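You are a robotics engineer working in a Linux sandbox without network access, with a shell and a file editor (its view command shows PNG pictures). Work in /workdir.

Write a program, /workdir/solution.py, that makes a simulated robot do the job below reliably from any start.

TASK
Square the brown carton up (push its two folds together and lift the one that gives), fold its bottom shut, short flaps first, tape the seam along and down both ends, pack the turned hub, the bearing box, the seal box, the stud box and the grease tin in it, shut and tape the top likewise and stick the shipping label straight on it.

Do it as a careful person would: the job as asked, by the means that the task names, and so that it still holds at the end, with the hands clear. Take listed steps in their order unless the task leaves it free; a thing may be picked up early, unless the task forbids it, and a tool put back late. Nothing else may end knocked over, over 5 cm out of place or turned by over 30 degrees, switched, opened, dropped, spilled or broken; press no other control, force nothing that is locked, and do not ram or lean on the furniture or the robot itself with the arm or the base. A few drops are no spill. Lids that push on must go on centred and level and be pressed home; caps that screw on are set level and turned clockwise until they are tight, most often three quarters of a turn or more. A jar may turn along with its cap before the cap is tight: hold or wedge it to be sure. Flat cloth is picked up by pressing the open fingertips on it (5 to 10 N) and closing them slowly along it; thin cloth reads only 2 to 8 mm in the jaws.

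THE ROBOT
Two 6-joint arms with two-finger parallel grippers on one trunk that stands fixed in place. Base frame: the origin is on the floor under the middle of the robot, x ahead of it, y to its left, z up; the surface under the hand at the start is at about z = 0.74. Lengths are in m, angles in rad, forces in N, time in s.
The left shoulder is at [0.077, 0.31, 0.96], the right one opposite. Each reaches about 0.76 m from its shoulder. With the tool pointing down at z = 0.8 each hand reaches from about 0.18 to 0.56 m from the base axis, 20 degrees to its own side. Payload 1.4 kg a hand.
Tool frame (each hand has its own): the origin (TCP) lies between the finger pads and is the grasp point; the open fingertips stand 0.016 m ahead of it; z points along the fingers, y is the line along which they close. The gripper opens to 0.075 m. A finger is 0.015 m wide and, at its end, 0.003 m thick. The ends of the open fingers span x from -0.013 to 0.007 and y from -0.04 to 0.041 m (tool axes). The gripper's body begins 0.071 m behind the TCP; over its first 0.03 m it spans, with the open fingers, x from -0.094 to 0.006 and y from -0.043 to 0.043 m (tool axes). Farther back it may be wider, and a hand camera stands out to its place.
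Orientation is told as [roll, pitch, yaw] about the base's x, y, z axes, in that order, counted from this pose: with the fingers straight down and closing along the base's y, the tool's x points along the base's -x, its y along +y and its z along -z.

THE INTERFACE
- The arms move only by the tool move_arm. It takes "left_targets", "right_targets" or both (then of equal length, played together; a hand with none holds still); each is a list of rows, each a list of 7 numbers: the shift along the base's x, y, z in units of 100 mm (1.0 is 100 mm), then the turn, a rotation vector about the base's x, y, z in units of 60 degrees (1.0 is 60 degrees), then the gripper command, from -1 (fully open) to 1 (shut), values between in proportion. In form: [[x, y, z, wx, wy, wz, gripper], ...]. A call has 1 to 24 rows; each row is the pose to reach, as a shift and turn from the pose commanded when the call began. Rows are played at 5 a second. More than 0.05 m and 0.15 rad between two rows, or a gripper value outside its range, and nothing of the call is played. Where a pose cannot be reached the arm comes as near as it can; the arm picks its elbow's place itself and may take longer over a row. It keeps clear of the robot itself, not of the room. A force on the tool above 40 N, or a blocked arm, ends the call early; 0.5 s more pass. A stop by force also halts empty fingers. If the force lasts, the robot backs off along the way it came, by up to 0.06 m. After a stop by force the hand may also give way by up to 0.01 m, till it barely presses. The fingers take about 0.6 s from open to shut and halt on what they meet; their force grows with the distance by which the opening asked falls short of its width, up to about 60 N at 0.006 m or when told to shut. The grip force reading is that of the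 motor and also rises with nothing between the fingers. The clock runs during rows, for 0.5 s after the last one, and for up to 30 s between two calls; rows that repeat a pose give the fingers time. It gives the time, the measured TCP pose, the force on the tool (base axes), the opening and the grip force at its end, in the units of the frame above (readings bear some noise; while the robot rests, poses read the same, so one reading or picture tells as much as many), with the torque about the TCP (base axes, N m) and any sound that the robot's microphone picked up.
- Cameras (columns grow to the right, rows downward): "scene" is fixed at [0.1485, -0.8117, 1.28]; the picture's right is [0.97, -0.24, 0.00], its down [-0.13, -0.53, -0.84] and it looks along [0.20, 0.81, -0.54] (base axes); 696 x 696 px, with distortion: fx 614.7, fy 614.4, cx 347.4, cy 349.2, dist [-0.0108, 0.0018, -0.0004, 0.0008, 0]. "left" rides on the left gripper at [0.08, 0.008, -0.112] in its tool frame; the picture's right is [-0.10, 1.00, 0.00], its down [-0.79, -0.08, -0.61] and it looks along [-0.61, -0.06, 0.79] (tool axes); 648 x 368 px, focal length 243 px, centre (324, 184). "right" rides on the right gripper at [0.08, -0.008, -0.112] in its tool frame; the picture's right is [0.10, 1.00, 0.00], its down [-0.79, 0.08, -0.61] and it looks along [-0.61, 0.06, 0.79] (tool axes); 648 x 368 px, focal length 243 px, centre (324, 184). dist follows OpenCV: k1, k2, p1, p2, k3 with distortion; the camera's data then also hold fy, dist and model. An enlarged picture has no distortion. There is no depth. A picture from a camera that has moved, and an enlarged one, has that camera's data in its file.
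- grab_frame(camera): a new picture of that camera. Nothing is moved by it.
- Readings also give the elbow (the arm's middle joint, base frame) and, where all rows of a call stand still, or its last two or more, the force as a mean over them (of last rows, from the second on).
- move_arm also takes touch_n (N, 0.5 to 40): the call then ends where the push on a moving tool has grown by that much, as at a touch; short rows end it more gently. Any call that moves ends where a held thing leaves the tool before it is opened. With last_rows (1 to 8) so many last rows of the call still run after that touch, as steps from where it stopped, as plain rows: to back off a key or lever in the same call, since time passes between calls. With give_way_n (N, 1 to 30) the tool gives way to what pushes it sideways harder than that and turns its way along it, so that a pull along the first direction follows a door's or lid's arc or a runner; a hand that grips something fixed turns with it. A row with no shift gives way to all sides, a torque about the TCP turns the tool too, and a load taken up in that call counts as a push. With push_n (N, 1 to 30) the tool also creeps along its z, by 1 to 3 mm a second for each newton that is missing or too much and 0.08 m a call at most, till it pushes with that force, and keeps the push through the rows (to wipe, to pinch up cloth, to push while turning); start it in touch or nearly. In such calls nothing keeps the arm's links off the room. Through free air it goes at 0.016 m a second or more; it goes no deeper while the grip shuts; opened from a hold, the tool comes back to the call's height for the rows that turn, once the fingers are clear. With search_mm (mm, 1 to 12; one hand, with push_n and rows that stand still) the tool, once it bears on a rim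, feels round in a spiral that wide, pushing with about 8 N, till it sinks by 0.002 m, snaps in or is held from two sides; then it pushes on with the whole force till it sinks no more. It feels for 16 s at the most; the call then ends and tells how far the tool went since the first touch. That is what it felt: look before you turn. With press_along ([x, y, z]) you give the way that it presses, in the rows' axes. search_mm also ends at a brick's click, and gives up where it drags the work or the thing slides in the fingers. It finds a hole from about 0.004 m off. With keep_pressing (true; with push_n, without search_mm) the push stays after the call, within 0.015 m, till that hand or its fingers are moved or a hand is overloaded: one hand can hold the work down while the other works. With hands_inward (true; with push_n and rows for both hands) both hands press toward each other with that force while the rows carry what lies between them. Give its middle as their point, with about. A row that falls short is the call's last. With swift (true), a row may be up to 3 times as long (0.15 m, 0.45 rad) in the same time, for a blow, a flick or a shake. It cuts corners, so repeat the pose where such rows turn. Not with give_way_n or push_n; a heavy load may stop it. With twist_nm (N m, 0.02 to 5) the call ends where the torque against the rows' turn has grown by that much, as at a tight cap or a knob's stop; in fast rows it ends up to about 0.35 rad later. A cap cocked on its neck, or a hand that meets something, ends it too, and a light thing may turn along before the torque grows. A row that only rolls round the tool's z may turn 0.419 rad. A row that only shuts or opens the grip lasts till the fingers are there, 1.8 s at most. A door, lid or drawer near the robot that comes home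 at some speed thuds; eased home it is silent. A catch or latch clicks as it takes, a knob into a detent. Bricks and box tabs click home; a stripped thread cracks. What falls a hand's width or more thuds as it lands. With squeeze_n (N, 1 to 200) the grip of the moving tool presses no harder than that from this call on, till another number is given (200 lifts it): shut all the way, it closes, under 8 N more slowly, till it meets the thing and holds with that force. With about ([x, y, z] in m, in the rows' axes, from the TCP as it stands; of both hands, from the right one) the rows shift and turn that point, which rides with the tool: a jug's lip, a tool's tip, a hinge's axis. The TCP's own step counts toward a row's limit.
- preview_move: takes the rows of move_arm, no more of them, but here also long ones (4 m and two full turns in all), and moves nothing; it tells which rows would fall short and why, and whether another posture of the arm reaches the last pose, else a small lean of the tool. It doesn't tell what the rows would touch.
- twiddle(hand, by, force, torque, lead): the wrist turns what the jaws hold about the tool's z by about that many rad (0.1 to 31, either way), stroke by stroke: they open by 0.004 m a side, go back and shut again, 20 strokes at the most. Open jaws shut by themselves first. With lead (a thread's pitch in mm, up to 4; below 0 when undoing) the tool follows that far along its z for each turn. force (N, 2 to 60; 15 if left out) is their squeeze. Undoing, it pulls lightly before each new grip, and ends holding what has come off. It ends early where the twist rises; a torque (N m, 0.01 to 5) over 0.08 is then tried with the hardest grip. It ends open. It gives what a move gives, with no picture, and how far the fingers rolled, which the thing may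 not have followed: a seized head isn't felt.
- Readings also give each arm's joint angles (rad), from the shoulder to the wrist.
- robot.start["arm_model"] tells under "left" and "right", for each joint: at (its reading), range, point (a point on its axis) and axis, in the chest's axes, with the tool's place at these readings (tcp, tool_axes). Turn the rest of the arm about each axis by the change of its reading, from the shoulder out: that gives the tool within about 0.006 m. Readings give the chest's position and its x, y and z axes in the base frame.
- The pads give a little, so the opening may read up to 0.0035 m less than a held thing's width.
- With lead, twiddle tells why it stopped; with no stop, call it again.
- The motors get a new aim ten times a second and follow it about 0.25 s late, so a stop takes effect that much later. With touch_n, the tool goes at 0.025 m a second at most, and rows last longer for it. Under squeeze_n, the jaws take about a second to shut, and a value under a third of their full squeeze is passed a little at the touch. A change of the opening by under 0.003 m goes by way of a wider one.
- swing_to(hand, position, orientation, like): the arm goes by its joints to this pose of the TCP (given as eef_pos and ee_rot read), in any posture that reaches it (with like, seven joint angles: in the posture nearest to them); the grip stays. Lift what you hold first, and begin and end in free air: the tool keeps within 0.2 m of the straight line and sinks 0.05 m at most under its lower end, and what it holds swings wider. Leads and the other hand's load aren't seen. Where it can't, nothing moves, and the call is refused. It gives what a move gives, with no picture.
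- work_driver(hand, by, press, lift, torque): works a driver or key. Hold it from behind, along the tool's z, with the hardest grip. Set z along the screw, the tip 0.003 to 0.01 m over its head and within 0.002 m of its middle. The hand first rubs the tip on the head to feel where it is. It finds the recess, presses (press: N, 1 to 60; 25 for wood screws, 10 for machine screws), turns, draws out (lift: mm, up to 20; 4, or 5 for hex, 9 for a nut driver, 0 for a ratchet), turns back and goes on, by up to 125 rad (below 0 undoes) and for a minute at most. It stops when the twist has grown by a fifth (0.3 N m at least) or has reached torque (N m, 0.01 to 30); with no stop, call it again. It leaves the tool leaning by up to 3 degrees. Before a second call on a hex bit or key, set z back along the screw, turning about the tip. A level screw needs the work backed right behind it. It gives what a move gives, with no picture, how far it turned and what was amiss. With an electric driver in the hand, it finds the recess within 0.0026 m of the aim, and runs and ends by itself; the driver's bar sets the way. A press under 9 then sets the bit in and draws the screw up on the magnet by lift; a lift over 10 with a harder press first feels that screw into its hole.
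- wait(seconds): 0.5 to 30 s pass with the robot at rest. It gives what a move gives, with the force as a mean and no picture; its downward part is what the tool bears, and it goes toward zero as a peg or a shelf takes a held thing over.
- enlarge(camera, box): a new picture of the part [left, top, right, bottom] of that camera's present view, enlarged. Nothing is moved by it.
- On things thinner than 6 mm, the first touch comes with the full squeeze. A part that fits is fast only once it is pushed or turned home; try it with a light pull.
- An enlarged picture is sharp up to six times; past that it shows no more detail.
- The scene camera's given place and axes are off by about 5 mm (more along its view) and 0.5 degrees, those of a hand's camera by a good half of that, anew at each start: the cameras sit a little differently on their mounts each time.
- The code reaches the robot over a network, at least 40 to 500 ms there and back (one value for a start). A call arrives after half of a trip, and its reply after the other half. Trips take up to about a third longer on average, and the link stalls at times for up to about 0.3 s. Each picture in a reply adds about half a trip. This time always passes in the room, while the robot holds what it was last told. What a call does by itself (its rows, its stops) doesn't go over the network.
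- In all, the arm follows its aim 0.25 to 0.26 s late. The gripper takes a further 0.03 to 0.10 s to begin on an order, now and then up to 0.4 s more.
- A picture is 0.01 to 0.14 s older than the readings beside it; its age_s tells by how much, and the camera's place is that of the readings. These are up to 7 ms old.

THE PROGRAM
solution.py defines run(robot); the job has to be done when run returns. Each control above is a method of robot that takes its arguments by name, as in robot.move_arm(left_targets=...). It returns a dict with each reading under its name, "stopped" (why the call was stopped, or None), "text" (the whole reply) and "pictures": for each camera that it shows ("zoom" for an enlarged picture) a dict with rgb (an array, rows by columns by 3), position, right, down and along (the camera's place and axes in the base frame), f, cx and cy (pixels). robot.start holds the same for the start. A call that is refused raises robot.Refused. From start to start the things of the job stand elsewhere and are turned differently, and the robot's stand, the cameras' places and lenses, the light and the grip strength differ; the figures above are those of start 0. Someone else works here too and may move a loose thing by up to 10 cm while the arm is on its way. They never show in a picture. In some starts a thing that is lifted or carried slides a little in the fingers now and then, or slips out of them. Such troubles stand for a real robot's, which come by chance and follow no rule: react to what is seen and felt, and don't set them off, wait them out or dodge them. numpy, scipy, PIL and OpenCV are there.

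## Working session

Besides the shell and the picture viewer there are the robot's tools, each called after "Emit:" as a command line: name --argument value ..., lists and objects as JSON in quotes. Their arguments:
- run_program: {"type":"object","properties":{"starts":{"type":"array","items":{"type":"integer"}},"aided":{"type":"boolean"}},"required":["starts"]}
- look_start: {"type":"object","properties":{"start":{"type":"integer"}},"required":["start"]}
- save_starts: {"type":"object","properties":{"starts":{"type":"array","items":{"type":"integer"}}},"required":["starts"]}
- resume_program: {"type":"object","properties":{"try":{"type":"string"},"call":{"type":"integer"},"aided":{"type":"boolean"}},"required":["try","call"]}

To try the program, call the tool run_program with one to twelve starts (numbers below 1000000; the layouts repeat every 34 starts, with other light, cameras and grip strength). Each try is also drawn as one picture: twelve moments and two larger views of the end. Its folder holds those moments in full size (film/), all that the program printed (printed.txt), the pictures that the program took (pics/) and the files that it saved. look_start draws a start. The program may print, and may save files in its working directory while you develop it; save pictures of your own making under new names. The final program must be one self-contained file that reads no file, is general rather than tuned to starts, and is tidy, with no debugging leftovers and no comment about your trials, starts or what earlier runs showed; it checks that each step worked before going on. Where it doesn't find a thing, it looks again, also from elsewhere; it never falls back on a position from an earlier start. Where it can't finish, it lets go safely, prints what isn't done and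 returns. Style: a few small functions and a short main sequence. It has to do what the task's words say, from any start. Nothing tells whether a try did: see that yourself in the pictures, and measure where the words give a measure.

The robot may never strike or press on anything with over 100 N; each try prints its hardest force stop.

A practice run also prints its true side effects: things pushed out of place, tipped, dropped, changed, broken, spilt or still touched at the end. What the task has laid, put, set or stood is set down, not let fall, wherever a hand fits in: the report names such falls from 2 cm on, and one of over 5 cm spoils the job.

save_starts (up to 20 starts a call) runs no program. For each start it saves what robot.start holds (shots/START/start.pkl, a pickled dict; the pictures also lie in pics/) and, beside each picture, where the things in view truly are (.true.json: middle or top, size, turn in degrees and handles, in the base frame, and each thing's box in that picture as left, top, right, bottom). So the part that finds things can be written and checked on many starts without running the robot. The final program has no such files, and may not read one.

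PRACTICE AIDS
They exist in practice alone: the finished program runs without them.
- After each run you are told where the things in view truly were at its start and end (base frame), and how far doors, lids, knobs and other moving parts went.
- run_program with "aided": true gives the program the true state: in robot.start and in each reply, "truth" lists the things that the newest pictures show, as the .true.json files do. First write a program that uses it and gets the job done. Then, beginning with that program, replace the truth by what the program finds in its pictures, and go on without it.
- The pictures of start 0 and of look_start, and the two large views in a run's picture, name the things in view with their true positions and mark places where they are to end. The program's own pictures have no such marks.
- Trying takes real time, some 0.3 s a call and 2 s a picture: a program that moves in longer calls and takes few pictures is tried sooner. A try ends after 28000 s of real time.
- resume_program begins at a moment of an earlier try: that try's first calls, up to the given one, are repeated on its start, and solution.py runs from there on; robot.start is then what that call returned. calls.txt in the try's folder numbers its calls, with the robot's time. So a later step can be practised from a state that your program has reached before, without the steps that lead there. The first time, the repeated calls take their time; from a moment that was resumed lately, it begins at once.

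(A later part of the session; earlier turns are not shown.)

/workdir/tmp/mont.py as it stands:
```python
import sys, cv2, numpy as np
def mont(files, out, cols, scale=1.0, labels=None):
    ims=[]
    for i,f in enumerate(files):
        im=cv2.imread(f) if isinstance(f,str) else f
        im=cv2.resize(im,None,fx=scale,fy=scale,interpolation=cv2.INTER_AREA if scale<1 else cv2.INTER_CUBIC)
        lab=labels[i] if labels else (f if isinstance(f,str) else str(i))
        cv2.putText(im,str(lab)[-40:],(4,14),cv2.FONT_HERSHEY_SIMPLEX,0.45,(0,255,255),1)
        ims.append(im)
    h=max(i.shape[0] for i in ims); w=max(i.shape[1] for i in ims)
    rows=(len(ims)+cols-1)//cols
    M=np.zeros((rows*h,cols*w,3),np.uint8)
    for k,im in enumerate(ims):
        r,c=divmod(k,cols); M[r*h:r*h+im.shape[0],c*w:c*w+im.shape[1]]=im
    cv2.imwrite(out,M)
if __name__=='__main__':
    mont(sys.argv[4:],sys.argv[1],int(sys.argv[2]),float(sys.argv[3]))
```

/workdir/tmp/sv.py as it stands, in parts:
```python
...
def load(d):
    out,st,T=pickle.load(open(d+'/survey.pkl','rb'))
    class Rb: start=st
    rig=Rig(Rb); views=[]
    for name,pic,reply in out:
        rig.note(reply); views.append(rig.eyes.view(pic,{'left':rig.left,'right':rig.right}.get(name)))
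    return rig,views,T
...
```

```bash
cd /workdir && cat dev/box.py
```

```text
GOODS = {'turned hub': (0.052, 0.052, 0.03), 'bearing box': (0.052, 0.052, 0.02), 'seal box': (0.052, 0.052, 0.022),
         'stud box': (0.07, 0.042, 0.028), 'grease tin': (0.05, 0.05, 0.026)}
LONG, WIDE, HIGH, FLAP = 0.21, 0.15, 0.091, 0.075
MIDDLE = {'lying': 0.075, 'down': 0.1205, 'up': 0.0495}


def carton_block(spot, stance):
    if stance == 'flat':
        return spot.block((0.36, 0.242, 0.014), 0.075)
    if stance == 'lying':
        return spot.block((LONG + 0.02, 0.242, WIDE))
    return spot.block((LONG + 0.01, WIDE + 0.01, MIDDLE[stance] + 0.1205))


def park(rig, *arms):
    rig.travel({arm: Aim(arm.shoulder + (0.3, 0.2 * arm.shoulder[1], 0.06), facing(0, 20), OPEN) for arm in arms})


def drag_flat(rig, flat, goal):
    """Slide the flat carton under two fingertips."""
    L, R = rig.arms
    holds = {L: (-0.06, facing(-50, 35)), R: (0.17, facing(15, 25))}
    pull = lambda u: 2.5 * unit(goal(u) - flat(u))
    aims = lambda spot, z, press=0, drag=0: {
        arm: Aim(spot(u, 0, z), faced, SHUT, drag * pull(u) - press * Z) for arm, (u, faced) in holds.items()}
    both = lambda steps, **how: rig.follow({arm: [step[arm] for step in steps] for arm in holds}, **how)
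    rig.travel(aims(flat, 0.06))
    both([aims(flat, 0.03)])
    rig.settle(L, R)
    both([aims(flat, 0.013), aims(flat, 0.013, 6)], speed=0.06, hold=1)
    both([aims(flat.toward(goal, s), 0.013, 6, 1) for s in np.linspace(0, 1, 6)], speed=0.07, hold=1)
    both([aims(goal, 0.013, 6), aims(goal, 0.016), aims(goal, 0.07)], speed=0.1)


def swing_open(rig, flat, wall):
    """Pin the lower flap with the left hand; the right pushes the right fold in and lifts it.

    Of a flat carton only a narrow lip can be pinned, so it is opened a little. Once it gapes, it is opened fully."""
    L, R = rig.arms
    gaping, a, n = wall > 6, flat.a, flat.n
    lip, hinge = flat(0.018, -0.132), flat(0.105, -0.03)
    arc = lambda angle, r: hinge + r * (sincos(angle)[0] * Z + sincos(angle)[1] * a)
    R.work_with(FINGERTIP - 0.02 * Y)
    fold = arc(max(wall - 25, 0), 0.175)
    hooks = [Aim(fold, facing(flat.heading + 175, lean, -90), jaws(0.04)) for lean in (38, 33, 28, 23)]
    pins = [Aim(lip, facing(flat.heading + 90 - off, lean, -90), SHUT)
            for lean in ((38, 34, 30, 26) if gaping else (28, 24, 20)) for off in ((15, 25, 35) if gaping else (0, 15, 25))]
    hook, ease = rig.easiest(((aim, R, [aim], [rig.others(('table', 'carton'))]) for aim in hooks), 0.15)
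    pin, ease2 = rig.easiest(((aim, L, [aim._replace(at=lip + 0.03 * Z)], [rig.others(('table', 'carton'))]) for aim in pins), 0.05)
    log('hook', np.degrees(np.arccos(-hook.R[2, 2])).round(), round(ease, 2), 'pin', np.degrees(np.arccos(-pin.R[2, 2])).round(), heading(pin.R[:, 2]).round(), round(ease2, 2))  # DEV
    rig.travel({L: pin._replace(at=lip + 0.06 * Z), R: hook._replace(at=fold + 0.07 * Z)})
    rig.follow({L: [Aim(lip + 0.02 * Z)], R: [Aim(fold + 0.02 * Z)]}, speed=0.1)
    rig.settle(L, R)
    if gaping:
        lip[2], hinge[2] = rig.floors
        rig.follow({L: [Aim(lip + 0.012 * Z), Aim(lip + 0.028 * n + 0.01 * Z)], R: [Aim(arc(max(wall - 25, 2), 0.175))] * 2}, speed=0.05)
        rig.settle(L, within=0.002)
        hold = lip + 0.03 * n + 0.002 * Z
        rig.go(L, hold, push=-14 * Z, speed=0.03, spin=0.15, hold=1)
    else:
        rig.follow({L: [Aim(lip, push=-2 * Z)], R: [Aim(fold, push=-2 * Z)]}, speed=0.03, hold=1)
        lip[2], hinge[2] = rig.floors = L.at[2], R.at[2]
        rig.follow({L: [Aim(lip + 0.02 * Z), Aim(lip + 0.005 * Z)], R: [Aim(arc(0, 0.175) + 0.025 * Z)] * 2}, speed=0.04)
        rig.settle(L, within=0.001)
        hold = lip + 0.032 * n + 0.002 * Z
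        rig.follow({L: [Aim(lip + 0.02 * n + 0.005 * Z), Aim(lip + 0.032 * n, push=n - 3 * Z), Aim(hold, push=n - 13 * Z)]},
                   speed=0.03, spin=0.15, hold=1)
    log('lip height', 1000 * (L.at[2] - lip[2]))  # DEV
    flat = see_box(rig, 'flat', flat)
    a, hinge = flat.a, flat(0.105, -0.03, hinge[2] - TABLE)
    inward = unit((L.at - arc(0, 0.15)) * (1, 1, 0))
    if gaping:
        steps = [(max(wall - 25, 2), 0.165, 0)] + [(angle, 0.139, 2) for angle in np.arange(max(wall - 10, 4), 66, 5)]
        steps += [(angle, 0.135, 3) for angle in range(70, 141, 10)]
        rig.follow({L: [Aim(hold, push=-14 * Z - 0.7 * push * inward) for _, _, push in steps],
                    R: [Aim(arc(angle, r), push=push * inward) for angle, r, push in steps]}, speed=0.06, hold=1)
        flaps(rig, 'max'); shot(rig, 'max', flat(0, 0, .05))  # DEV
        rig.robot.wait(seconds=5)
        back = [arc(angle, 0.135) for angle in range(130, 69, -10)] + [arc(60, 0.15), arc(60, 0.17), arc(60, 0.2)]
    else:
        rig.follow({R: [Aim(arc(0, 0.17) + 0.02 * Z), Aim(arc(0, 0.17), push=-Z),
                        Aim(arc(0, 0.143), push=3 * inward - Z)]}, speed=0.04, hold=1)
        hinge = R.at - 0.148 * a
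        rig.follow({R: [Aim(arc(angle, 0.145), push=2.5 * inward) for angle in range(5, 31, 5)]}, speed=0.03, hold=5)
        see_box(rig, 'flat', flat)  # DEV
        back = [arc(15, 0.148), arc(8, 0.165), arc(15, 0.18)]
    rig.follow({R: [Aim(at) for at in back], L: [Aim(hold, push=-13 * Z)] * len(back)}, speed=0.08)
    rig.follow({L: [Aim(L.at + 0.006 * Z - 0.003 * n), Aim(lip + 0.02 * Z), Aim(lip + 0.06 * Z)]}, speed=0.08)
    R.work_with(FINGERTIP)
    return see_box(rig, 'flat', flat)


def square(rig, flat):
    for _ in range(5):
        flat = swing_open(rig, flat, rig.wall)
        if rig.wall > 62:
            return see_box(rig, 'lying', flat)
    raise Stuck('the carton does not open')


def carry(rig, box, stance, goal, ending, roll=0, lift=0.025, force=4.5):
    """Clamp the end walls, lift the carton, roll it about its length and set it down at the goal.

    The left hand's two fingertips turn the carton; the right hand's tip is the pivot."""
    L, R = rig.arms
    best_spin = roll / 2 if abs(roll) > 90 else roll

    def place(share):
        done = np.clip(1.5 * share - 0.25, 0, 1)
        sine, cosine = sincos(abs(roll) * done)
        lowest = MIDDLE[stance] * cosine + MIDDLE[ending] * sine
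        return box.toward(goal, done), roll * done, lowest + lift * min(1, 6 * share, 6 - 6 * share)

    def aim(arm, style, share, away=0.0, press=0.0):
        spot, turned, z = place(share)
        if arm is L:
            faced = turn(spot.a, style[1] - turned) @ facing(spot.heading, style[0])
            return Aim(spot(-LONG / 2 - away, 0, z), faced, jaws(0.06), press * spot.a)
        return Aim(spot(LONG / 2 + away, 0, z), facing(*style), SHUT, -press * spot.a)

    shares = np.linspace(0, 1, 19)
    marks = [(0, 0.035), (1, 0.035)] + [(share, 0) for share in np.linspace(0, 1, 7)]
    near = [rig.others('carton') + [Block(place(s)[0](0, 0, place(s)[2]), place(s)[0].R, vec(0.098, 0.14, 0.14))]
            for s, _ in marks]
    middle = (box.heading + goal.heading) / 2 + 180
    styles = {L: [(lean, spin) for spin in sorted(range(-120, 121, 10), key=lambda v: abs(v - best_spin)) for lean in (65, 75, 55, 88)],
              R: [(middle - off, lean, spin) for off in (0, 15, 30, 45, 60) for lean in (60, 50, 70)
                  for spin in (0, -45, 45, -90, 90)]}
    style = {}
    for arm in rig.arms:
        style[arm], ease = rig.easiest(((s, arm, [aim(arm, s, *m) for m in marks], near) for s in styles[arm]))
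        log('carry', arm.name, style[arm], '%.2f' % ease)  # DEV
    both = lambda steps, **how: rig.follow({arm: [aim(arm, style[arm], *s) for s in steps] for arm in rig.arms}, **how)
    rig.travel({arm: aim(arm, style[arm], 0, 0.035) for arm in rig.arms})
    both([(0, 0.02)])
    rig.settle(L, R)
    both([(0, 0.002), (0, 0, force)], speed=0.04, hold=1)
    shot(rig, 'clamp', box(0, 0, .1))  # DEV
    both([(share, 0, force) for share in shares[1:len(shares) // 2]], speed=0.1, spin=0.5)
    shot(rig, 'mid', box(0, 0, .1))  # DEV
    both([(share, 0, force) for share in shares[len(shares) // 2:]], speed=0.1, spin=0.5, hold=1)
    shot(rig, 'down', goal(0, 0, .1))  # DEV
    both([(1, 0.002), (1, 0.035)], speed=0.05)
    return see_box(rig, ending, goal)


def flap_tip(hinge, out, angle, lever):
    """A point on a flap that is folded inward by an angle."""
    sine, cosine = sincos(angle)
    return hinge + lever * (cosine * Z - sine * out)


def flap_push(out, angle, stiffness):
    """The force that a flap takes at this angle, near its edge."""
    sine, cosine = sincos(angle)
    return -stiffness * (angle >= 0) * min(2.5 + 0.058 * angle, 7) * (cosine * out + sine * Z)


def fold_short(rig, box, stance, upto=140):
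    """Fold both short flaps at once, so that the pushes cancel, and too far, as they spring back."""
    L, R = rig.arms
    rim = box(0, 0.008, MIDDLE[stance] + HIGH / 2)

    def aim(arm, style, angle, stiffness=0.85, lever=0.06):
        out = -box.a if arm is L else box.a
        faced = facing(heading(-out) + style[0], np.interp(angle, (0, 70), (style[1], 30)), style[2])
        return Aim(flap_tip(rim + 0.107 * out, out, angle, lever), faced, SHUT, flap_push(out, angle, stiffness))

    near = rig.others('carton') + [box.block((LONG - 0.01, WIDE - 0.01, rim[2] - TABLE - 0.05))]
    style = {}
    for arm, offs in ((L, (0, 10)), (R, (0, -10, -20, -30, -40))):
        styles = [(off, lean, roll) for off in offs for lean in (55, 45, 35) for roll in (0, -20, 20)]
        style[arm], ease = rig.easiest(((s, arm, [aim(arm, s, angle) for angle in (-25, 30, 70, upto)], [near] * 4)
                                        for s in styles), 0.06)
        log('fold', arm.name, style[arm], '%.2f' % ease)  # DEV
    both = lambda steps, **how: rig.follow({arm: [aim(arm, style[arm], *s) for s in steps] for arm in rig.arms}, **how)
    rig.travel({arm: aim(arm, style[arm], -15, 0, 0.11) for arm in rig.arms})
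    both([(-25,)], speed=0.12)
    rig.settle(L, R)
    both([(angle,) for angle in (0, 15, 30, 45, *np.linspace(60, upto, 5))], speed=0.06, spin=0.3, hold=1)
    rig.robot.wait(seconds=6)
    flaps(rig, 'max')  # DEV
    both([(angle, 0) for angle in np.linspace(upto - 20, 30, 4)] + [(15, 0, 0.1)], speed=0.1)
    return see_box(rig, stance, box)


def fold_long(rig, box, stance):
    """Crease the far flap while the right hand backs the carton, then the near one while the left holds it down."""
    L, R = rig.arms
    n, outs = box.n, {L: box.n, R: -box.n}
    hinges = {arm: box(0, 0, MIDDLE[stance] + HIGH / 2 + 0.003) + 0.08 * out for arm, out in outs.items()}

    def aim(arm, style, angle, lever=0.06):
        out = outs[arm]
        aside = np.interp(angle, (50, 90), (0, 0.025)) * np.cross(Z, out)
        faced = facing(heading(-out) + style[0], np.interp(angle, (0, 70), (style[1], 42)), style[2])
        return Aim(flap_tip(hinges[arm], out, angle, lever) + aside, faced, SHUT)

    near = rig.others('carton') + [box.block((LONG - 0.01, WIDE - 0.01, MIDDLE[stance]))]
    style = {}
    for arm, offs in ((L, (45, 55, 65)), (R, (45, 55, 65, 35))):
        styles = [(off, lean, roll) for off in offs for lean in (55, 45, 65) for roll in (0, -20, 20)]
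        style[arm], ease = rig.easiest(((s, arm, [aim(arm, s, angle) for angle in (-25, 30, 90)], [near] * 3)
                                        for s in styles), 0.06)
        log('fold', arm.name, style[arm], '%.2f' % ease)  # DEV

    def fold(worker, helper, hold, give):
        out, angle, force, start = outs[worker], 0.0, 5.5, hinges[worker] - (helper.at @ n) * n
        for _ in range(9):
            sine, cosine = sincos(angle)
            hinge = lambda: start + (helper.at @ n) * n - give * (0.3 + 0.7 * cosine) * out
            hinges[worker] = hinge()
            rig.follow({worker: [aim(worker, style[worker], min(angle + 22, 90), 0.064)._replace(
                                     push=-force * (cosine * out + sine * Z))],
                        helper: [hold._replace(push=hold.push + force * cosine * out)]}, speed=0.06, hold=1)
            reach = worker.at - hinge()
            before, angle = angle, max(np.degrees(np.arctan2(-reach @ out, reach[2])), 0)
            flaps(rig, '%.0f %.0f r%.3f' % (angle, force, np.hypot(reach @ out, reach[2])))  # DEV
            if angle > 80:
                return
            force = min(force + (2 if angle < before + 10 else 0.5), 12)
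        raise Stuck('a long flap does not fold')

    backing = lambda *pose: aim(R, (20, 55, 0), *pose)._replace(R=facing(box.heading + 110, 55))
    rig.travel({L: aim(L, style[L], -15, 0.11), R: backing(-50, 0.05)})
    rig.follow({L: [aim(L, style[L], -25)], R: [backing(-45, 0.035)]}, speed=0.12)
    rig.settle(L, R)
    rig.follow({L: [aim(L, style[L], 0)._replace(push=-2 * n)], R: [backing(0, 0.025)._replace(push=2 * n)]}, speed=0.05, hold=1)
    hinges[L] = hinges[L] + ((R.at - R.aim.at) @ n) * n
    fold(L, R, Aim(R.aim.at), 0.014)
    hinges[R] = hinges[L] - 0.16 * n
    pin = aim(L, style[L], 90, 0.057)._replace(push=-14 * Z)
    rig.follow({L: [pin] * 2, R: [backing(-40, 0.045), aim(R, style[R], -15)]}, speed=0.08)
    fold(R, L, pin, 0.006)
    rig.robot.wait(seconds=4)
    shot(rig, 'folded', box(0, 0, .15), .35)  # DEV
    rig.follow({arm: [aim(arm, style[arm], *pose) for pose in ((75,), (50,), (20, 0.1))] for arm in rig.arms}, speed=0.1)
    return see_box(rig, stance, box)
```

```bash
cd /workdir && cat dev/tape.py dev/e.py dev/truth.py
```

```text
GUN_HEIGHT = 0.028
GUN_BALLS = np.array([(0.037 + 0.03 * c, 0.0085 + 0.03 * s, 0, 0.03) for s, c in map(sincos, range(0, 360, 45))]
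                     + [(0.1415, -0.0505, z, 0.014) for z in (-0.014, 0.014)] + [(0.115, -0.025, 0, 0.027)]
                     + [(u, -0.017, 0, 0.018) for u in (-0.138, -0.11, -0.08, -0.05)])
ROLLER, GUN_MASS = vec(0.1415, -0.0505, 0), vec(0.03, 0, 0)
PLAIN = (vec(-0.045, -0.017, 0), facing(0, 30))
REVERSED = (vec(-0.057, -0.017, 0), facing(0, 15, 180))


def note_gun(rig, gun):
    rig.blocks['roll'] = gun.block((0.17, 0.125, 0.06), 0.068)
    rig.blocks['handle'] = gun.block((0.14, 0.024, 0.046), -0.085, -0.017)


def grasp_aim(gun, grasp, up=0.0, grip=OPEN):
    return Aim(gun(*grasp[0][:2], GUN_HEIGHT + up), gun.R @ grasp[1], grip)


def holding(arm, grasp):
    local = lambda p: (p - grasp[0]) @ grasp[1]
    arm.work_with(local(ROLLER), (4.2, local(GUN_MASS)), np.c_[local(GUN_BALLS[:, :3]), GUN_BALLS[:, 3]])


def take_gun(rig, gun, grasp):
    """Grip the lying gun by its handle and lift it; from then on the right arm's aims place the roller."""
    R = rig.right
    R.work_with(np.zeros(3))
    rig.travel({R: grasp_aim(gun, grasp, 0.08)})
    rig.settle(R)
    gun = see_gun(rig) or gun
    rig.follow({R: [grasp_aim(gun, grasp, 0.03), grasp_aim(gun, grasp)]}, speed=0.1)
    rig.settle(R)
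    rig.go(R, grip=SHUT, hold=3)
    holding(R, grasp)
    del rig.blocks['roll'], rig.blocks['handle']
    rig.shift(R, 0.07 * Z, speed=0.1)
    see_gun(rig)  # DEV
    return gun


def lay_gun(rig, gun, grasp):
    """Set the gun down flat and let go."""
    R = rig.right
    lying = lambda up: Aim(gun(*ROLLER[:2], GUN_HEIGHT + up), gun.R @ grasp[1])
    rig.travel({R: lying(0.07)})
    rig.follow({R: [lying(0.015)]}, speed=0.1)
    rig.settle(R)
    rig.follow({R: [lying(0.0)]}, speed=0.05)
    R.work_with(np.zeros(3))
    rig.go(R, speed=0.05, spin=0.2)
    rig.go(R, grip=OPEN, hold=2)
    rig.shift(R, 0.08 * Z)
    R.work_with(FINGERTIP)
    gun = see_gun(rig) or gun
    note_gun(rig, gun)
    return gun


def turn_gun(rig, gun):
    """Lay the gun so that the right hand can take it with its camera toward the head."""
    R = rig.right
    gun = take_gun(rig, gun, PLAIN)
    rests = [Spot(gun.at + (dx, dy, 0), yaw) for dx, dy in ((0, 0), (-0.03, -0.03), (-0.06, 0), (-0.06, -0.06), (-0.09, -0.03))
             for yaw in (50, 60, 40, 70) if gun.at[0] + dx > rig.edge + 0.09]
    R.work_with(np.zeros(3))
    things = rig.others('table')
    free = lambda rest: gap(np.c_[rest(0, 0, GUN_HEIGHT) + GUN_BALLS[:, :3] @ rest.R.T, GUN_BALLS[:, 3]], things)
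    ease = lambda rest: min(0.15, 5 * free(rest), *(rig.ease(R, grasp_aim(rest, grasp, up), things)
                                                  for grasp in (PLAIN, REVERSED) for up in (0, 0.08)))
    rest = max(rests, key=ease)
    log('gun rest', rest.at, rest.heading, ease(rest))  # DEV
    holding(R, PLAIN)
    return lay_gun(rig, rest, PLAIN)


def taping(box, height, u, z, dip, push=np.zeros(3)):
    """The aim for the roller at u along the seam and z over the top, the gun's head dipped by so many degrees."""
    return Aim(box(u, 0, height + z), box.R @ turn(Y, dip) @ turn(X, 90) @ REVERSED[1], SHUT, push)


def steadying(box, height, up=0.0, press=0.0):
    """The aim for the left hand on the far long flap, out of the gun's way."""
    return Aim(box(0.0, 0.056, height + up), facing(box.heading - 42, 66), SHUT, -press * Z)


def tape(rig, box, stance):
    """Hold the long flaps down and run the roller up one end, along the seam and down the other end."""
    L, R = rig.arms
    height, end = MIDDLE[stance] + HIGH / 2 + 0.004, LONG / 2
    roller = lambda *pose: taping(box, height, *pose)
    astride = lambda up, width, press=0, back=0: Aim(
        box(-0.075 - back, 0, height + up), facing(box.heading, 40), jaws(width), -press * Z)

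    def run(*aims):
        rig.follow({R: aims}, speed=0.05, spin=0.4, hold=1)
        rig.steer(R, box.n)

    rig.travel({L: astride(0.085, 0.075), R: roller(end + 0.06, -0.035, 90)})
    rig.settle(L)
    rig.follow({L: [astride(0.05, 0.075), astride(0.035, 0.068, 5), astride(0.026, 0.056, 9)]}, speed=0.06)
    rig.follow({L: [astride(0.014, 0.046, 13)]}, speed=0.06)
    rig.follow({L: [astride(0.002, 0.038, 16)]}, speed=0.06, hold=1)
    shot(rig, 'astride', box(0, 0, height), .35)  # DEV
    box = see_box(rig, stance, box)
    if min(rig.now.get('front bottom flap', 90), rig.now.get('back bottom flap', 90)) < 80: raise Stuck('flaps')  # DEV
    a = box.a
    rig.follow({R: [roller(end + 0.024, -0.047, 90)]}, speed=0.06)
    rig.settle(R, within=0.003)
    run(roller(end + 0.012, -0.047, 90, -4 * a))
    shot(rig, 'start wall', box(end, 0, height), .2)  # DEV
    corner = lambda angle, dip, press: roller(end + 0.012 * sincos(angle)[1], 0.012 * sincos(angle)[0], dip,
                                              -press * (sincos(angle)[1] * a + sincos(angle)[0] * Z))
    run(roller(end + 0.012, -0.005, 90, -4 * a + Z))
    shot(rig, 'corner', box(end, 0, height), .2)  # DEV
    run(corner(0, 90, 3), corner(45, 88, 3), corner(90, 86, 3), roller(0.07, 0.012, 85, -5 * Z))
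    run(roller(0.0, 0.012, 83, -5 * Z))
    flaps(rig, 'half'); shot(rig, 'half', box(0, 0, height), .35)  # DEV
    rig.follow({L: [astride(0.005, 0.038), astride(0.035, 0.038, 0, 0.01), Aim(box(-0.1, 0.09, height + 0.05), steadying(box, height).R),
                    Aim(box(-0.03, 0.12, height + 0.05), grip=SHUT)]}, speed=0.12)
    run(roller(-0.04, 0.012, 65, -5 * Z))
    run(roller(-0.07, 0.012, 45, -5 * Z))
    rig.follow({L: [steadying(box, height, 0.025)]}, speed=0.12)
    rig.settle(L, within=0.003)
    rig.follow({L: [steadying(box, height, 0, 10)]}, speed=0.05)
    flaps(rig, 'steady'); shot(rig, 'steady', box(0, 0, height), .35)  # DEV
    run(roller(-end + 0.012, 0.012, 32, -4 * Z), roller(-end, 0.012, 32, -2.5 * Z))
    run(roller(-end - 0.012, 0.008, 32, 0.5 * (a - Z)), roller(-end - 0.017, -0.006, 32))
    shot(rig, 'over', box(-end, 0, height), .25)  # DEV
    run(roller(-end - 0.012, -0.008, 32, 3.5 * a))
    run(roller(-end - 0.012, -0.05, 32, 3.5 * a))
    flaps(rig, 'finish'); shot(rig, 'finish', box(-end, 0, height), .25)  # DEV
    for pose in ((-end - 0.016, -0.05, 50), (-end - 0.03, -0.05, 65), (-end - 0.05, -0.03, 70), (-end - 0.07, 0.0, 70), (-end - 0.07, 0.04, 70)):
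        rig.follow({R: [roller(*pose)]}, speed=0.06)
    rig.follow({L: [steadying(box, height, 0.004), steadying(box, height, 0.05)]}, speed=0.1)
    return see_box(rig, stance, box)


def find_gun(rig):
    R=rig.right
    rig.travel({R:Aim(vec(rig.edge+.08,rig.box.at[1]-.38,.93),facing(-25,10),OPEN)})
    gun=see_gun(rig); note_gun(rig,gun); return gun
def run(robot):
    fresh=robot.start['time']<1
    rig=resumed(robot); L,R=rig.arms; survey(rig); k=start_no()//34
    S1=Spot((max(rig.edge+.13,.41),-.17),-85); S=Spot((max(rig.edge+.12,.40),-.2),-50)
    if fresh:
        flat=see_box(rig,'flat',Spot((.4,-.2),-90))
        gun=find_gun(rig)
        goal=Spot((max(rig.edge+.145,.41),flat.at[1]),-90)
        drag_flat(rig,flat,goal); flat=see_box(rig,'flat',goal)
        box=square(rig,flat)
        box=carry(rig,box,'lying',S1,'down',90)
        for _ in range(2):
            if abs(rig.wall-90)<7 and abs(box.heading-S1.heading)<12: break
            box=carry(rig,box,'down',S1,'down',0,.012)
        box=fold_short(rig,box,'down')
        if min(rig.now.get('left bottom flap',90),rig.now.get('right bottom flap',90))<75: return
        box=carry(rig,box,'down',S,'down',0,.012)
    else:
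        box=see_box(rig,'down',S); gun=Spot((.461,-.586),40)
        holding(R,REVERSED); R.reset(SHUT)
    if fresh:
        box=fold_long(rig,box,'down')
        if min(rig.now.get('front bottom flap',90),rig.now.get('back bottom flap',90))<35: return
        park(rig,L)
        gun=turn_gun(rig,gun); take_gun(rig,gun,REVERSED)
    box=tape(rig,box,'down')
    park(rig,L); lay_gun(rig,gun,REVERSED)
    shot(rig,'end',S(0,0,.1)); spy(rig,L,box(-.3,.05,.3),box(-.1,0,.15)); rig.look('left')



# ---- aided stand-ins for the eyes (development only) ----
EDGES=[.216,.21,.33,.296,.288,.316,.32,.296,.308,.224,.288,.288,.28,.236,.22,.308,.22,.32,.30,.224,.32,.24,.316,.264,.316,.32,.268,.26,.32,.316,.32,.296,.288,.264]
def wrap(d,about,period): return (d-about+period/2)%period-period/2+about
def seen(rig,name):
    for c in ('scene','left','right'):
        t=things(rig,c)
        if name in t: return t
    return {}
def survey(rig):
    rig.edge=EDGES[start_no()%34]
    rig.blocks['table']=Block(vec(rig.edge+.4,0,TABLE-.1),np.eye(3),vec(.4,1,.1))
    rig.blocks['card']=Block(vec(rig.edge+.43,-.2,TABLE+.15),np.eye(3),vec(.1,.3,.15))
    t={}
    for c in ('scene','left','right'):
        t.update({v['name']:v for v in json.load(open('/workdir/shots/%d/pics/000_%s.true.json'%(start_no()%34,c)))['things']})
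    if rig.robot.start['time']>1: t.update(things(rig,'scene'))
    l=t['shipping label']; rig.label=Spot(l['centre'],wrap(l['yaw']+90,0,180))
    rig.blocks['feeder']=rig.label.block((.15,.12,.078),.025)
    rig.goods={}
    for k in GOODS:
        if k in t: note_good(rig,k,Spot(t[k]['centre'],t[k]['yaw']))
def note_good(rig,k,spot):
    rig.goods[k]=spot; rig.blocks[k]=spot.block(GOODS[k])
def see_good(rig,arm,k):
    t=things(rig,arm.name)
    if k not in t: t=seen(rig,k)
    log('good',k,t.get(k))
    if k in t: note_good(rig,k,Spot(t[k]['centre'],t[k]['yaw']))
    return rig.goods[k]
def see_gun(rig):
    t=things(rig,'right').get('red tape gun'); log('gun',t)
    return t and Spot(t['centre'],t['yaw'])
def see_box(rig,state_,guess,tag=''):
    t=seen(rig,'brown carton'); c=t['brown carton']
    log('##',last_pic(),tag or state_,'front',c.get('centre'),'yaw',c.get('yaw'),'tilt',c.get('tilt'),' '.join('%s=%s'%(''.join(w[0] for w in k.split()),v['now']) for k,v in sorted(t.items()) if 'now' in v))
    s=Spot(c['centre'],wrap(c['yaw'],guess.heading,180))
    th=[v['now'] if 'back' not in k else 180-v['now'] for k,v in t.items() if k.endswith('wall')]; sn,co=sincos(th[0] if th else 90)
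    rig.now={k:v['now'] for k,v in t.items() if 'now' in v}; rig.wall=th[0] if th else 90
    if state_=='lying': s=Spot(s(-.0735*co),s.heading)
    if state_=='down': s=Spot(s(-.0735*co,.0735*sn),s.heading)
    if state_=='up':
        sg=np.sign((guess.at-s.at)@s.n); s=Spot(s(0,.0735*sg),s.heading)
    log('   box',s.at[:2],s.heading,'off',((s.at-guess.at)@guess.R*1000)[:2].round(),round(s.heading-guess.heading))
    rig.box=s; rig.blocks['carton']=carton_block(s,state_)
    return s
def shot(rig,tag,p,size=.45):
    log('shot',last_pic(),tag); zoom_at(rig,'scene',Camera(rig.robot.start['pictures']['scene']),p,size)
def flaps(rig,tag): state(rig,tag)
```

```bash
cd /workdir && cat dev/dbg.py dev/e_survey.py tmp/sv.py tmp/vis.py mk.sh sum.sh last.sh
```

```text
# ---- development only ----
import os, time, json, pickle
np.set_printoptions(precision=3, suppress=True, linewidth=200)
VERBOSE = True
_log = open('trace.txt', 'a')
def log(*a):
    print(*a, file=_log, flush=True)
def _trace(self, arm, reply):
    extra = [k + ':' + str(reply[k])[:80] for k in reply if not k.startswith(('left_', 'right_', 'chest')) and k not in ('truth', 'pictures', 'text', 'time', 'stopped') and 'joints allow' not in k and 'stop' not in k]
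    f = lambda v, k=1: ','.join('%d' % round(x * k) for x in v)
    log(arm.name[0].upper(), 't%.0f' % reply['time'], 'at', f(arm.at, 1000), 'e', f(arm.at - arm.aim.at, 1000),
        'd', f(np.degrees(rotvec(arm.R @ arm.aim.R.T))), 'F', f(arm.force), 'w%.1f' % (1000 * arm.width), 'c%d/%d' % (1000 * np.linalg.norm(arm.sent[0] - arm.p), np.degrees(np.linalg.norm(rotvec(arm.sent[1] @ arm.R.T)))), reply['stopped'] or '', *extra)
Rig.trace = _trace
def things(rig, *cams):
    out = {}
    for c in cams or ('scene',):
        r = rig.robot.grab_frame(camera=c)
        for t in r.get('truth', []):
            out[t['name'].replace('brown carton ', '')] = t
    return out
def last_pic():
    import glob
    return os.path.basename(max(glob.glob('pics/*.png') or ['-']))[:3]
def state(rig, tag='', *cams):
    t = things(rig, *cams)
    c = t.get('brown carton', {})
    log('##', last_pic(), tag, 'front', c.get('centre'), 'yaw', c.get('yaw'), 'tilt', c.get('tilt'), ' '.join('%s=%s' % (''.join(w[0] for w in k.split()), v['now']) for k, v in sorted(t.items()) if 'now' in v))
    return t
def zoom_at(rig, name, cam, p, size):
    uv = cam.project(p); r = size / 2 * cam.K[0, 0] / np.linalg.norm(p - cam.at)
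    h, w = cam.rgb.shape[:2]; rx = r * w / h
    x0 = int(np.clip(uv[0] - rx, 0, max(0, w - 2 * rx))); y0 = int(np.clip(uv[1] - r, 0, max(0, h - 2 * r)))
    return rig.zoom(name, [x0, y0, min(w, x0 + 2 * rx), min(h, y0 + 2 * r)])
def start_no():
    return int(os.getcwd().rsplit('start', 1)[1].split('_')[0])
def view(rig, tag, p, size=0.4, cam='scene'):
    t = state(rig, tag, cam)
    c = Camera(rig.robot.start['pictures']['scene']) if cam == 'scene' else rig.look(cam)
    zoom_at(rig, cam, c, p, size)
    return t
def resumed(robot):
    s=robot.start
    if 'arm_model' not in s or 'scene' not in s.get('pictures',{}):
        s0=pickle.load(open('/workdir/shots/%d/start.pkl'%(start_no()%34),'rb')) if os.path.exists('/workdir/shots') else None
        log('keys',list(s))
        if 'left_eef_pos' not in s: s.update({k:v for k,v in robot.wait(seconds=0.5).items() if k!='pictures'})
        if 'arm_model' not in s: s['arm_model']=s0['arm_model']
        s['pictures']=robot.grab_frame(camera='scene')['pictures']
    return Rig(robot)
def spy(rig,arm,eye,target,roll=0):
    v=target-eye; Rm=facing(heading(v),90-np.degrees(np.arctan2(-v[2],np.hypot(v[0],v[1])))-25,roll)
    rig.travel({arm:Aim(eye-Rm@vec(.08,0,-.112)+Rm@arm.tip,Rm,OPEN)})


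POSES=[((.30,.22,.99),(-5,0,0),(.28,-.52,.98),(-15,0,0)),
       ((.42,.16,.95),(-65,15,0),(.38,-.42,.95),(60,15,0)),
       ((.33,.02,.95),(-35,15,35),(.32,-.30,.93),(0,25,-30)),
       ((.30,.30,1.0),(0,10,0),(.32,-.06,.97),(25,5,-10))]
def run(robot):
    rig=Rig(robot); L,R=rig.arms; out=[]
    def keep(name,pic): out.append((name,pic,dict(rig.reply,pictures=None)))
    for c in ('scene','left','right'): keep(c,robot.start['pictures'][c])
    T={}
    for a,fa,b,fb in POSES:
        rig.travel({L:Aim(vec(*a),facing(*fa),OPEN),R:Aim(vec(*b),facing(*fb),OPEN)})
        for c in ('left','right'):
            r=robot.grab_frame(camera=c); keep(c,r['pictures'][c]); T.update({t['name']:t for t in r['truth']})
    r=robot.grab_frame(camera='scene'); keep('scene',r['pictures']['scene']); T.update({t['name']:t for t in r['truth']})
    pickle.dump((out,robot.start,T),open('survey.pkl','wb'))
exec(open('/workdir/tmp/vis.py').read())
LOG=[]
log=lambda *a:LOG.append(a)
def load(d):
    out,st,T=pickle.load(open(d+'/survey.pkl','rb'))
    class Rb: start=st
    rig=Rig(Rb); views=[]
    for name,pic,reply in out:
        rig.note(reply); views.append(rig.eyes.view(pic,{'left':rig.left,'right':rig.right}.get(name)))
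    return rig,views,T
def wrap(d,p): return (d+p/2)%p-p/2
EDGES=[.216,.21,.33,.296,.288,.316,.32,.296,.308,.224,.288,.288,.28,.236,.22,.308,.22,.32,.30,.224,.32,.24,.316,.264,.316,.32,.268,.26,.32,.316,.32,.296,.288,.264]
if __name__=='__main__':
  ims=[]
  for d in sorted(glob.glob('runs/047_*')):
    t0=time.time(); rig,views,T=load(d); s=int(d.split('start')[1])
    flat,f=find_flat(views); views=rig.eyes.learn(f.errors,views)
    err=lambda sp,k,p=360,dy=0:'none' if sp is None else '%d,%d,%d'%(*((sp.at[:2]-T[k]['centre'][:2])*1000).round(),wrap(sp.heading-T[k]['yaw']-dy,p)) if k in T else '?'
    o=['%d q%.2f'%(s,f.quality),err(Spot(flat.spot(-.075),flat.spot.heading),'brown carton')]
    t1=time.time(); pl=table_places(.012)
    gun=find_gun(views,table_places(.02),range(-180,180,20)); o.append('gun '+err(gun,'red tape gun')+LOG[-1][-1][-5:])
    t2=time.time()
    lab=find_label(views,table_places(.015),range(-45,46,15)); o.append('lab '+err(lab,'shipping label',360,90)+LOG[-1][-1][-5:])
    t3=time.time(); pl=clear_of(pl,[flat.spot.block((.36,.24,.02)),gun.block((.31,.125,.06))]+([lab.block((.12,.12,.07),.033)] if lab else []))
    if lab: ims+=[draw(v,label_solids(lab),3,1) for v in (views[3],views[5])]
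    lo,hi=free_table(views,flat.spot,[flat.spot.block((.36,.24,.02)),lab.block((.15,.12,.07),.02)]); e=lo[0]; o.append('%s %s'%(lo,hi)); pl=within(pl,lo+.02,hi-.02)
    for k in PAINT:
        g=find_good(views,k,pl); pl=clear_of(pl,[g.block(GOODS[k])] if g else []); o.append(k[:4]+' '+err(g,k,1 if k in ROUND else 180 if 'stud' in k else 90)+LOG[-1][-1][-5:])
    print(*o,'edge %.3f'%(e-EDGES[s%34]),'t %.0f %.0f %.0f %.0f'%(t1-t0,t2-t1,t3-t2,time.time()-t3),sep=' | ')
  grid(ims[:12],3)
import sys,pickle,os,json,time,glob
for f in ('core','eyes','rig','shapes','look'): exec(open('/workdir/dev/%s.py'%f).read())
np.set_printoptions(precision=3,suppress=True,linewidth=200)
def draw(view,solids,reach=3,k=2):
    im=cv2.resize(view.rgb[:,:,::-1],None,fx=k,fy=k,interpolation=cv2.INTER_CUBIC)
    hulls=[ConvexHull(p) for p,_ in solids]
    mix,pixel,normal,inner,outer=contour(view,solids,hulls)
    _,found,_,clear=find_edges(view,solids,hulls,reach)
    for p,f,c in zip(pixel,found,clear):
        ok=c>.3 and np.linalg.norm(p-f)<1.5
        cv2.circle(im,tuple(int(v*8) for v in ((p+.5)*k-.5)),10,(0,255,0) if ok else (0,0,255),-1,cv2.LINE_AA,3)
    return im
def grid(ims,cols,out='/workdir/tmp/a.png',scale=1):
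    ims=[cv2.resize(i,None,fx=scale,fy=scale,interpolation=cv2.INTER_AREA) for i in ims]
    h=max(i.shape[0] for i in ims); w=max(i.shape[1] for i in ims)
    big=np.zeros((h*-(-len(ims)//cols),w*cols,3),np.uint8)
    for n,i in enumerate(ims): big[n//cols*h:n//cols*h+i.shape[0],n%cols*w:n%cols*w+i.shape[1]]=i
    cv2.imwrite(out,big)
def loadpic(png):
    d=json.load(open(png[:-4]+'.json')); d['rgb']=cv2.imread(png)[:,:,::-1].copy(); return d
#!/bin/bash
# usage: mk.sh part...   (concatenates dev parts into solution.py)
cd /workdir/dev; cat core.py eyes.py rig.py shapes.py look.py dbg.py "$@" > ../solution.py; python3 -m py_compile ../solution.py && date
#!/bin/bash
# sum.sh starts...: compact trace of the last run of each start
cd /workdir; for s in "$@"; do S=$s G="${G:-^(##|   box|carry|fold|gun r|lip|hook|note)|reach|heard|force|blocked}" W=400 T=${T:-200} ./last.sh | sed -E 's/ (ftf|btf|ltf|rtf|fbf|bbf|lbf|rbf)=-?[01]\.[0-9]//g; s/ (bw|rw)=[0-9.]+//g; s/hand out of reach, approached as far as the arm can://; s/front \[([-0-9.]+), ([-0-9.]+), ([0-9.]+)\] yaw [-0-9.]+/z\3/' | awk '/^   box/{sub(/^   /," | "); printf "%s",$0; next}{printf "\n%s",$0}' | cut -c1-${W:-170}; done; echo
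#!/bin/bash
# last.sh [pattern] [cols] [scale]: trace of last run (or of S=<start>, or D=<dir>) + montage of its pictures to tmp/m<S>.png
cd /workdir; d=${D:-$(ls -d runs/*start${S:-*} | tail -1)}; echo $d $(date +%T); cat $d/trace.txt 2>/dev/null | grep -E "${G:-.}" | cut -c1-${W:-200} | tail -${T:-200}; tail -5 $d/printed.txt
[ -n "$1" ] && python3 tmp/mont.py tmp/m${S:-1}.png ${2:-4} ${3:-0.6} $(ls $d/pics/*.png | grep -v /000_ | grep -E "$1" | tail -${N:-99})
exit 0
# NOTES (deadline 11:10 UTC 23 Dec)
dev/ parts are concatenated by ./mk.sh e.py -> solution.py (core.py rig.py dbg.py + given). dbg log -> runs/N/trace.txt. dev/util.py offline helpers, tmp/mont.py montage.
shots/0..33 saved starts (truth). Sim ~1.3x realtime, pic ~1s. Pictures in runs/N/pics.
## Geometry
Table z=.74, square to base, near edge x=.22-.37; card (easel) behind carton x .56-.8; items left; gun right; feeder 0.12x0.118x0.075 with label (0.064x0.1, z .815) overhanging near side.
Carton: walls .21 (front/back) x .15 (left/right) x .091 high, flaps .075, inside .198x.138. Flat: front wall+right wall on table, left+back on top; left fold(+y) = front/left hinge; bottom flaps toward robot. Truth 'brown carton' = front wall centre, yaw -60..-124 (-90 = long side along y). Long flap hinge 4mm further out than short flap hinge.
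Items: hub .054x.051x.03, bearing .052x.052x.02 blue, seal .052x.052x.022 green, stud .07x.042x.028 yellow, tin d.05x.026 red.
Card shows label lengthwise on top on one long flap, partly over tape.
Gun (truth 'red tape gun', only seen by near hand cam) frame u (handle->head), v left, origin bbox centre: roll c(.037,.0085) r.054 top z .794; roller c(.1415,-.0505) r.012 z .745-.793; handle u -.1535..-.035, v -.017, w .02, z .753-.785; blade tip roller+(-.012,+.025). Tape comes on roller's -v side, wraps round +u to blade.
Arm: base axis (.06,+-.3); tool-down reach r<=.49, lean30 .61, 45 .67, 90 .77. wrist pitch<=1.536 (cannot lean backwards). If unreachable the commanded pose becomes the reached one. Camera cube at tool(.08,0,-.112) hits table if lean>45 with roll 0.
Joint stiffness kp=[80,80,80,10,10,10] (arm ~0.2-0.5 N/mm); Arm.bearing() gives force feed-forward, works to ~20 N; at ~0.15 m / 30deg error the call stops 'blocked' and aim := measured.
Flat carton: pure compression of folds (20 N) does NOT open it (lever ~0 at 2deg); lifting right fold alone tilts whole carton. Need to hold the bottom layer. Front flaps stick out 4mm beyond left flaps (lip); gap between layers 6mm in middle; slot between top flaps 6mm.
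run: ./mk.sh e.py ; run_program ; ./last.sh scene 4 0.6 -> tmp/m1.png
SQUARING WORKS (runs/012_start7): left shut tip facing(0,30,-90) 7mm over table, advance against flap edge, press 10 N on front-flap lip (z after press ~= table reading if on lip, +8mm if on top); right shut tip facing(45,20) pushes fold 3-4 N and lifts by friction on arc r=.15.
Gun weighs ~4.2 N (sags arm 40 mm), grip at u=-.055 w21.7 holds. start_no() in dbg lets one run_program call run several variants (start+34k = same layout).
```

```bash
cd /workdir && python3 - <<'E'
import pickle,numpy as np
L=pickle.load(open('tmp/lay.pkl','rb'))
for l in L:
    i,e,T=(l['i'],l['edge'],l['T']) if isinstance(l,dict) else l
    f=lambda k:('%.2f,%.2f'%tuple(T[k]['centre'][:2])) if k in T else '-'
    print(i,'e%.2f'%e,'C',f('brown carton'),round(T['brown carton']['yaw']),'L',f('shipping label'),round(T['shipping label']['yaw']) if 'shipping label' in T else '','G',f('red tape gun'),round(T['red tape gun']['yaw']) if 'red tape gun' in T else '','|',*[f(k) for k in ('turned hub','bearing box','seal box','stud box','grease tin')])
E
python3 tmp/mont.py tmp/a.png 2 0.8 shots/22/pics/000_scene.png shots/4/pics/000_scene.png shots/2/pics/000_scene.png shots/25/pics/000_scene.png
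```

```text
0 e0.22 C 0.31,-0.15 -84 L 0.53,0.10 -76 G -  | 0.43,0.01 0.26,0.05 0.43,0.10 0.30,0.24 0.48,0.26
1 e0.21 C 0.42,-0.20 -124 L 0.55,0.05 -78 G -  | 0.28,0.13 0.42,0.12 0.28,0.22 0.37,0.00 0.55,0.18
2 e0.37 C 0.49,-0.21 -77 L 0.63,0.01 -91 G -  | 0.62,0.14 0.47,-0.03 0.52,0.15 0.55,0.03 0.43,0.20
3 e0.27 C 0.51,-0.26 -104 L 0.66,0.01 -79 G -  | 0.51,0.07 0.44,0.24 0.61,0.17 0.55,-0.06 0.41,-0.01
4 e0.28 C 0.47,-0.27 -86 L 0.54,-0.05 -90 G -  | 0.46,0.02 0.43,-0.06 0.34,0.05 0.62,-0.27 0.55,0.07
5 e0.31 C 0.43,-0.24 -76 L 0.58,0.07 -77 G -  | 0.35,0.11 0.38,-0.07 0.45,0.07 0.49,-0.04 0.44,0.17
6 e0.30 C 0.43,-0.27 -62 L 0.61,-0.03 -68 G -  | 0.48,0.07 0.59,-0.16 0.39,0.12 0.39,-0.04 0.48,0.17
7 e0.26 C 0.45,-0.12 -90 L 0.57,0.11 -90 G -  | 0.49,0.20 0.35,0.02 0.32,0.17 0.48,0.04 0.34,0.25
8 e0.32 C 0.52,-0.20 -115 L 0.61,0.01 -68 G -  | 0.41,-0.02 0.49,0.12 0.59,0.20 0.39,0.24 0.51,0.02
9 e0.23 C 0.41,-0.18 -86 L 0.56,0.02 -96 G -  | 0.44,0.08 0.34,0.00 0.35,0.26 0.47,0.18 0.34,0.12
10 e0.29 C 0.52,-0.29 -108 L 0.64,-0.04 -99 G -  | 0.43,-0.13 0.51,-0.00 0.64,0.10 0.46,0.14 0.41,0.02
11 e0.22 C 0.47,-0.06 -95 L 0.52,0.17 -67 G -  | 0.30,0.29 0.30,0.06 0.33,0.20 0.42,0.12 0.41,0.26
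12 e0.27 C 0.42,-0.28 -79 L 0.60,-0.01 -81 G -  | 0.31,-0.13 0.40,-0.07 0.45,0.14 0.48,0.02 0.35,0.21
13 e0.21 C 0.38,-0.08 -87 L 0.56,0.12 -84 G -  | 0.39,0.21 0.26,0.04 0.48,0.27 0.34,0.12 0.30,0.29Traceback (most recent call last):
  File "<stdin>", line 6, in <module>
KeyError: 'brown carton'
```

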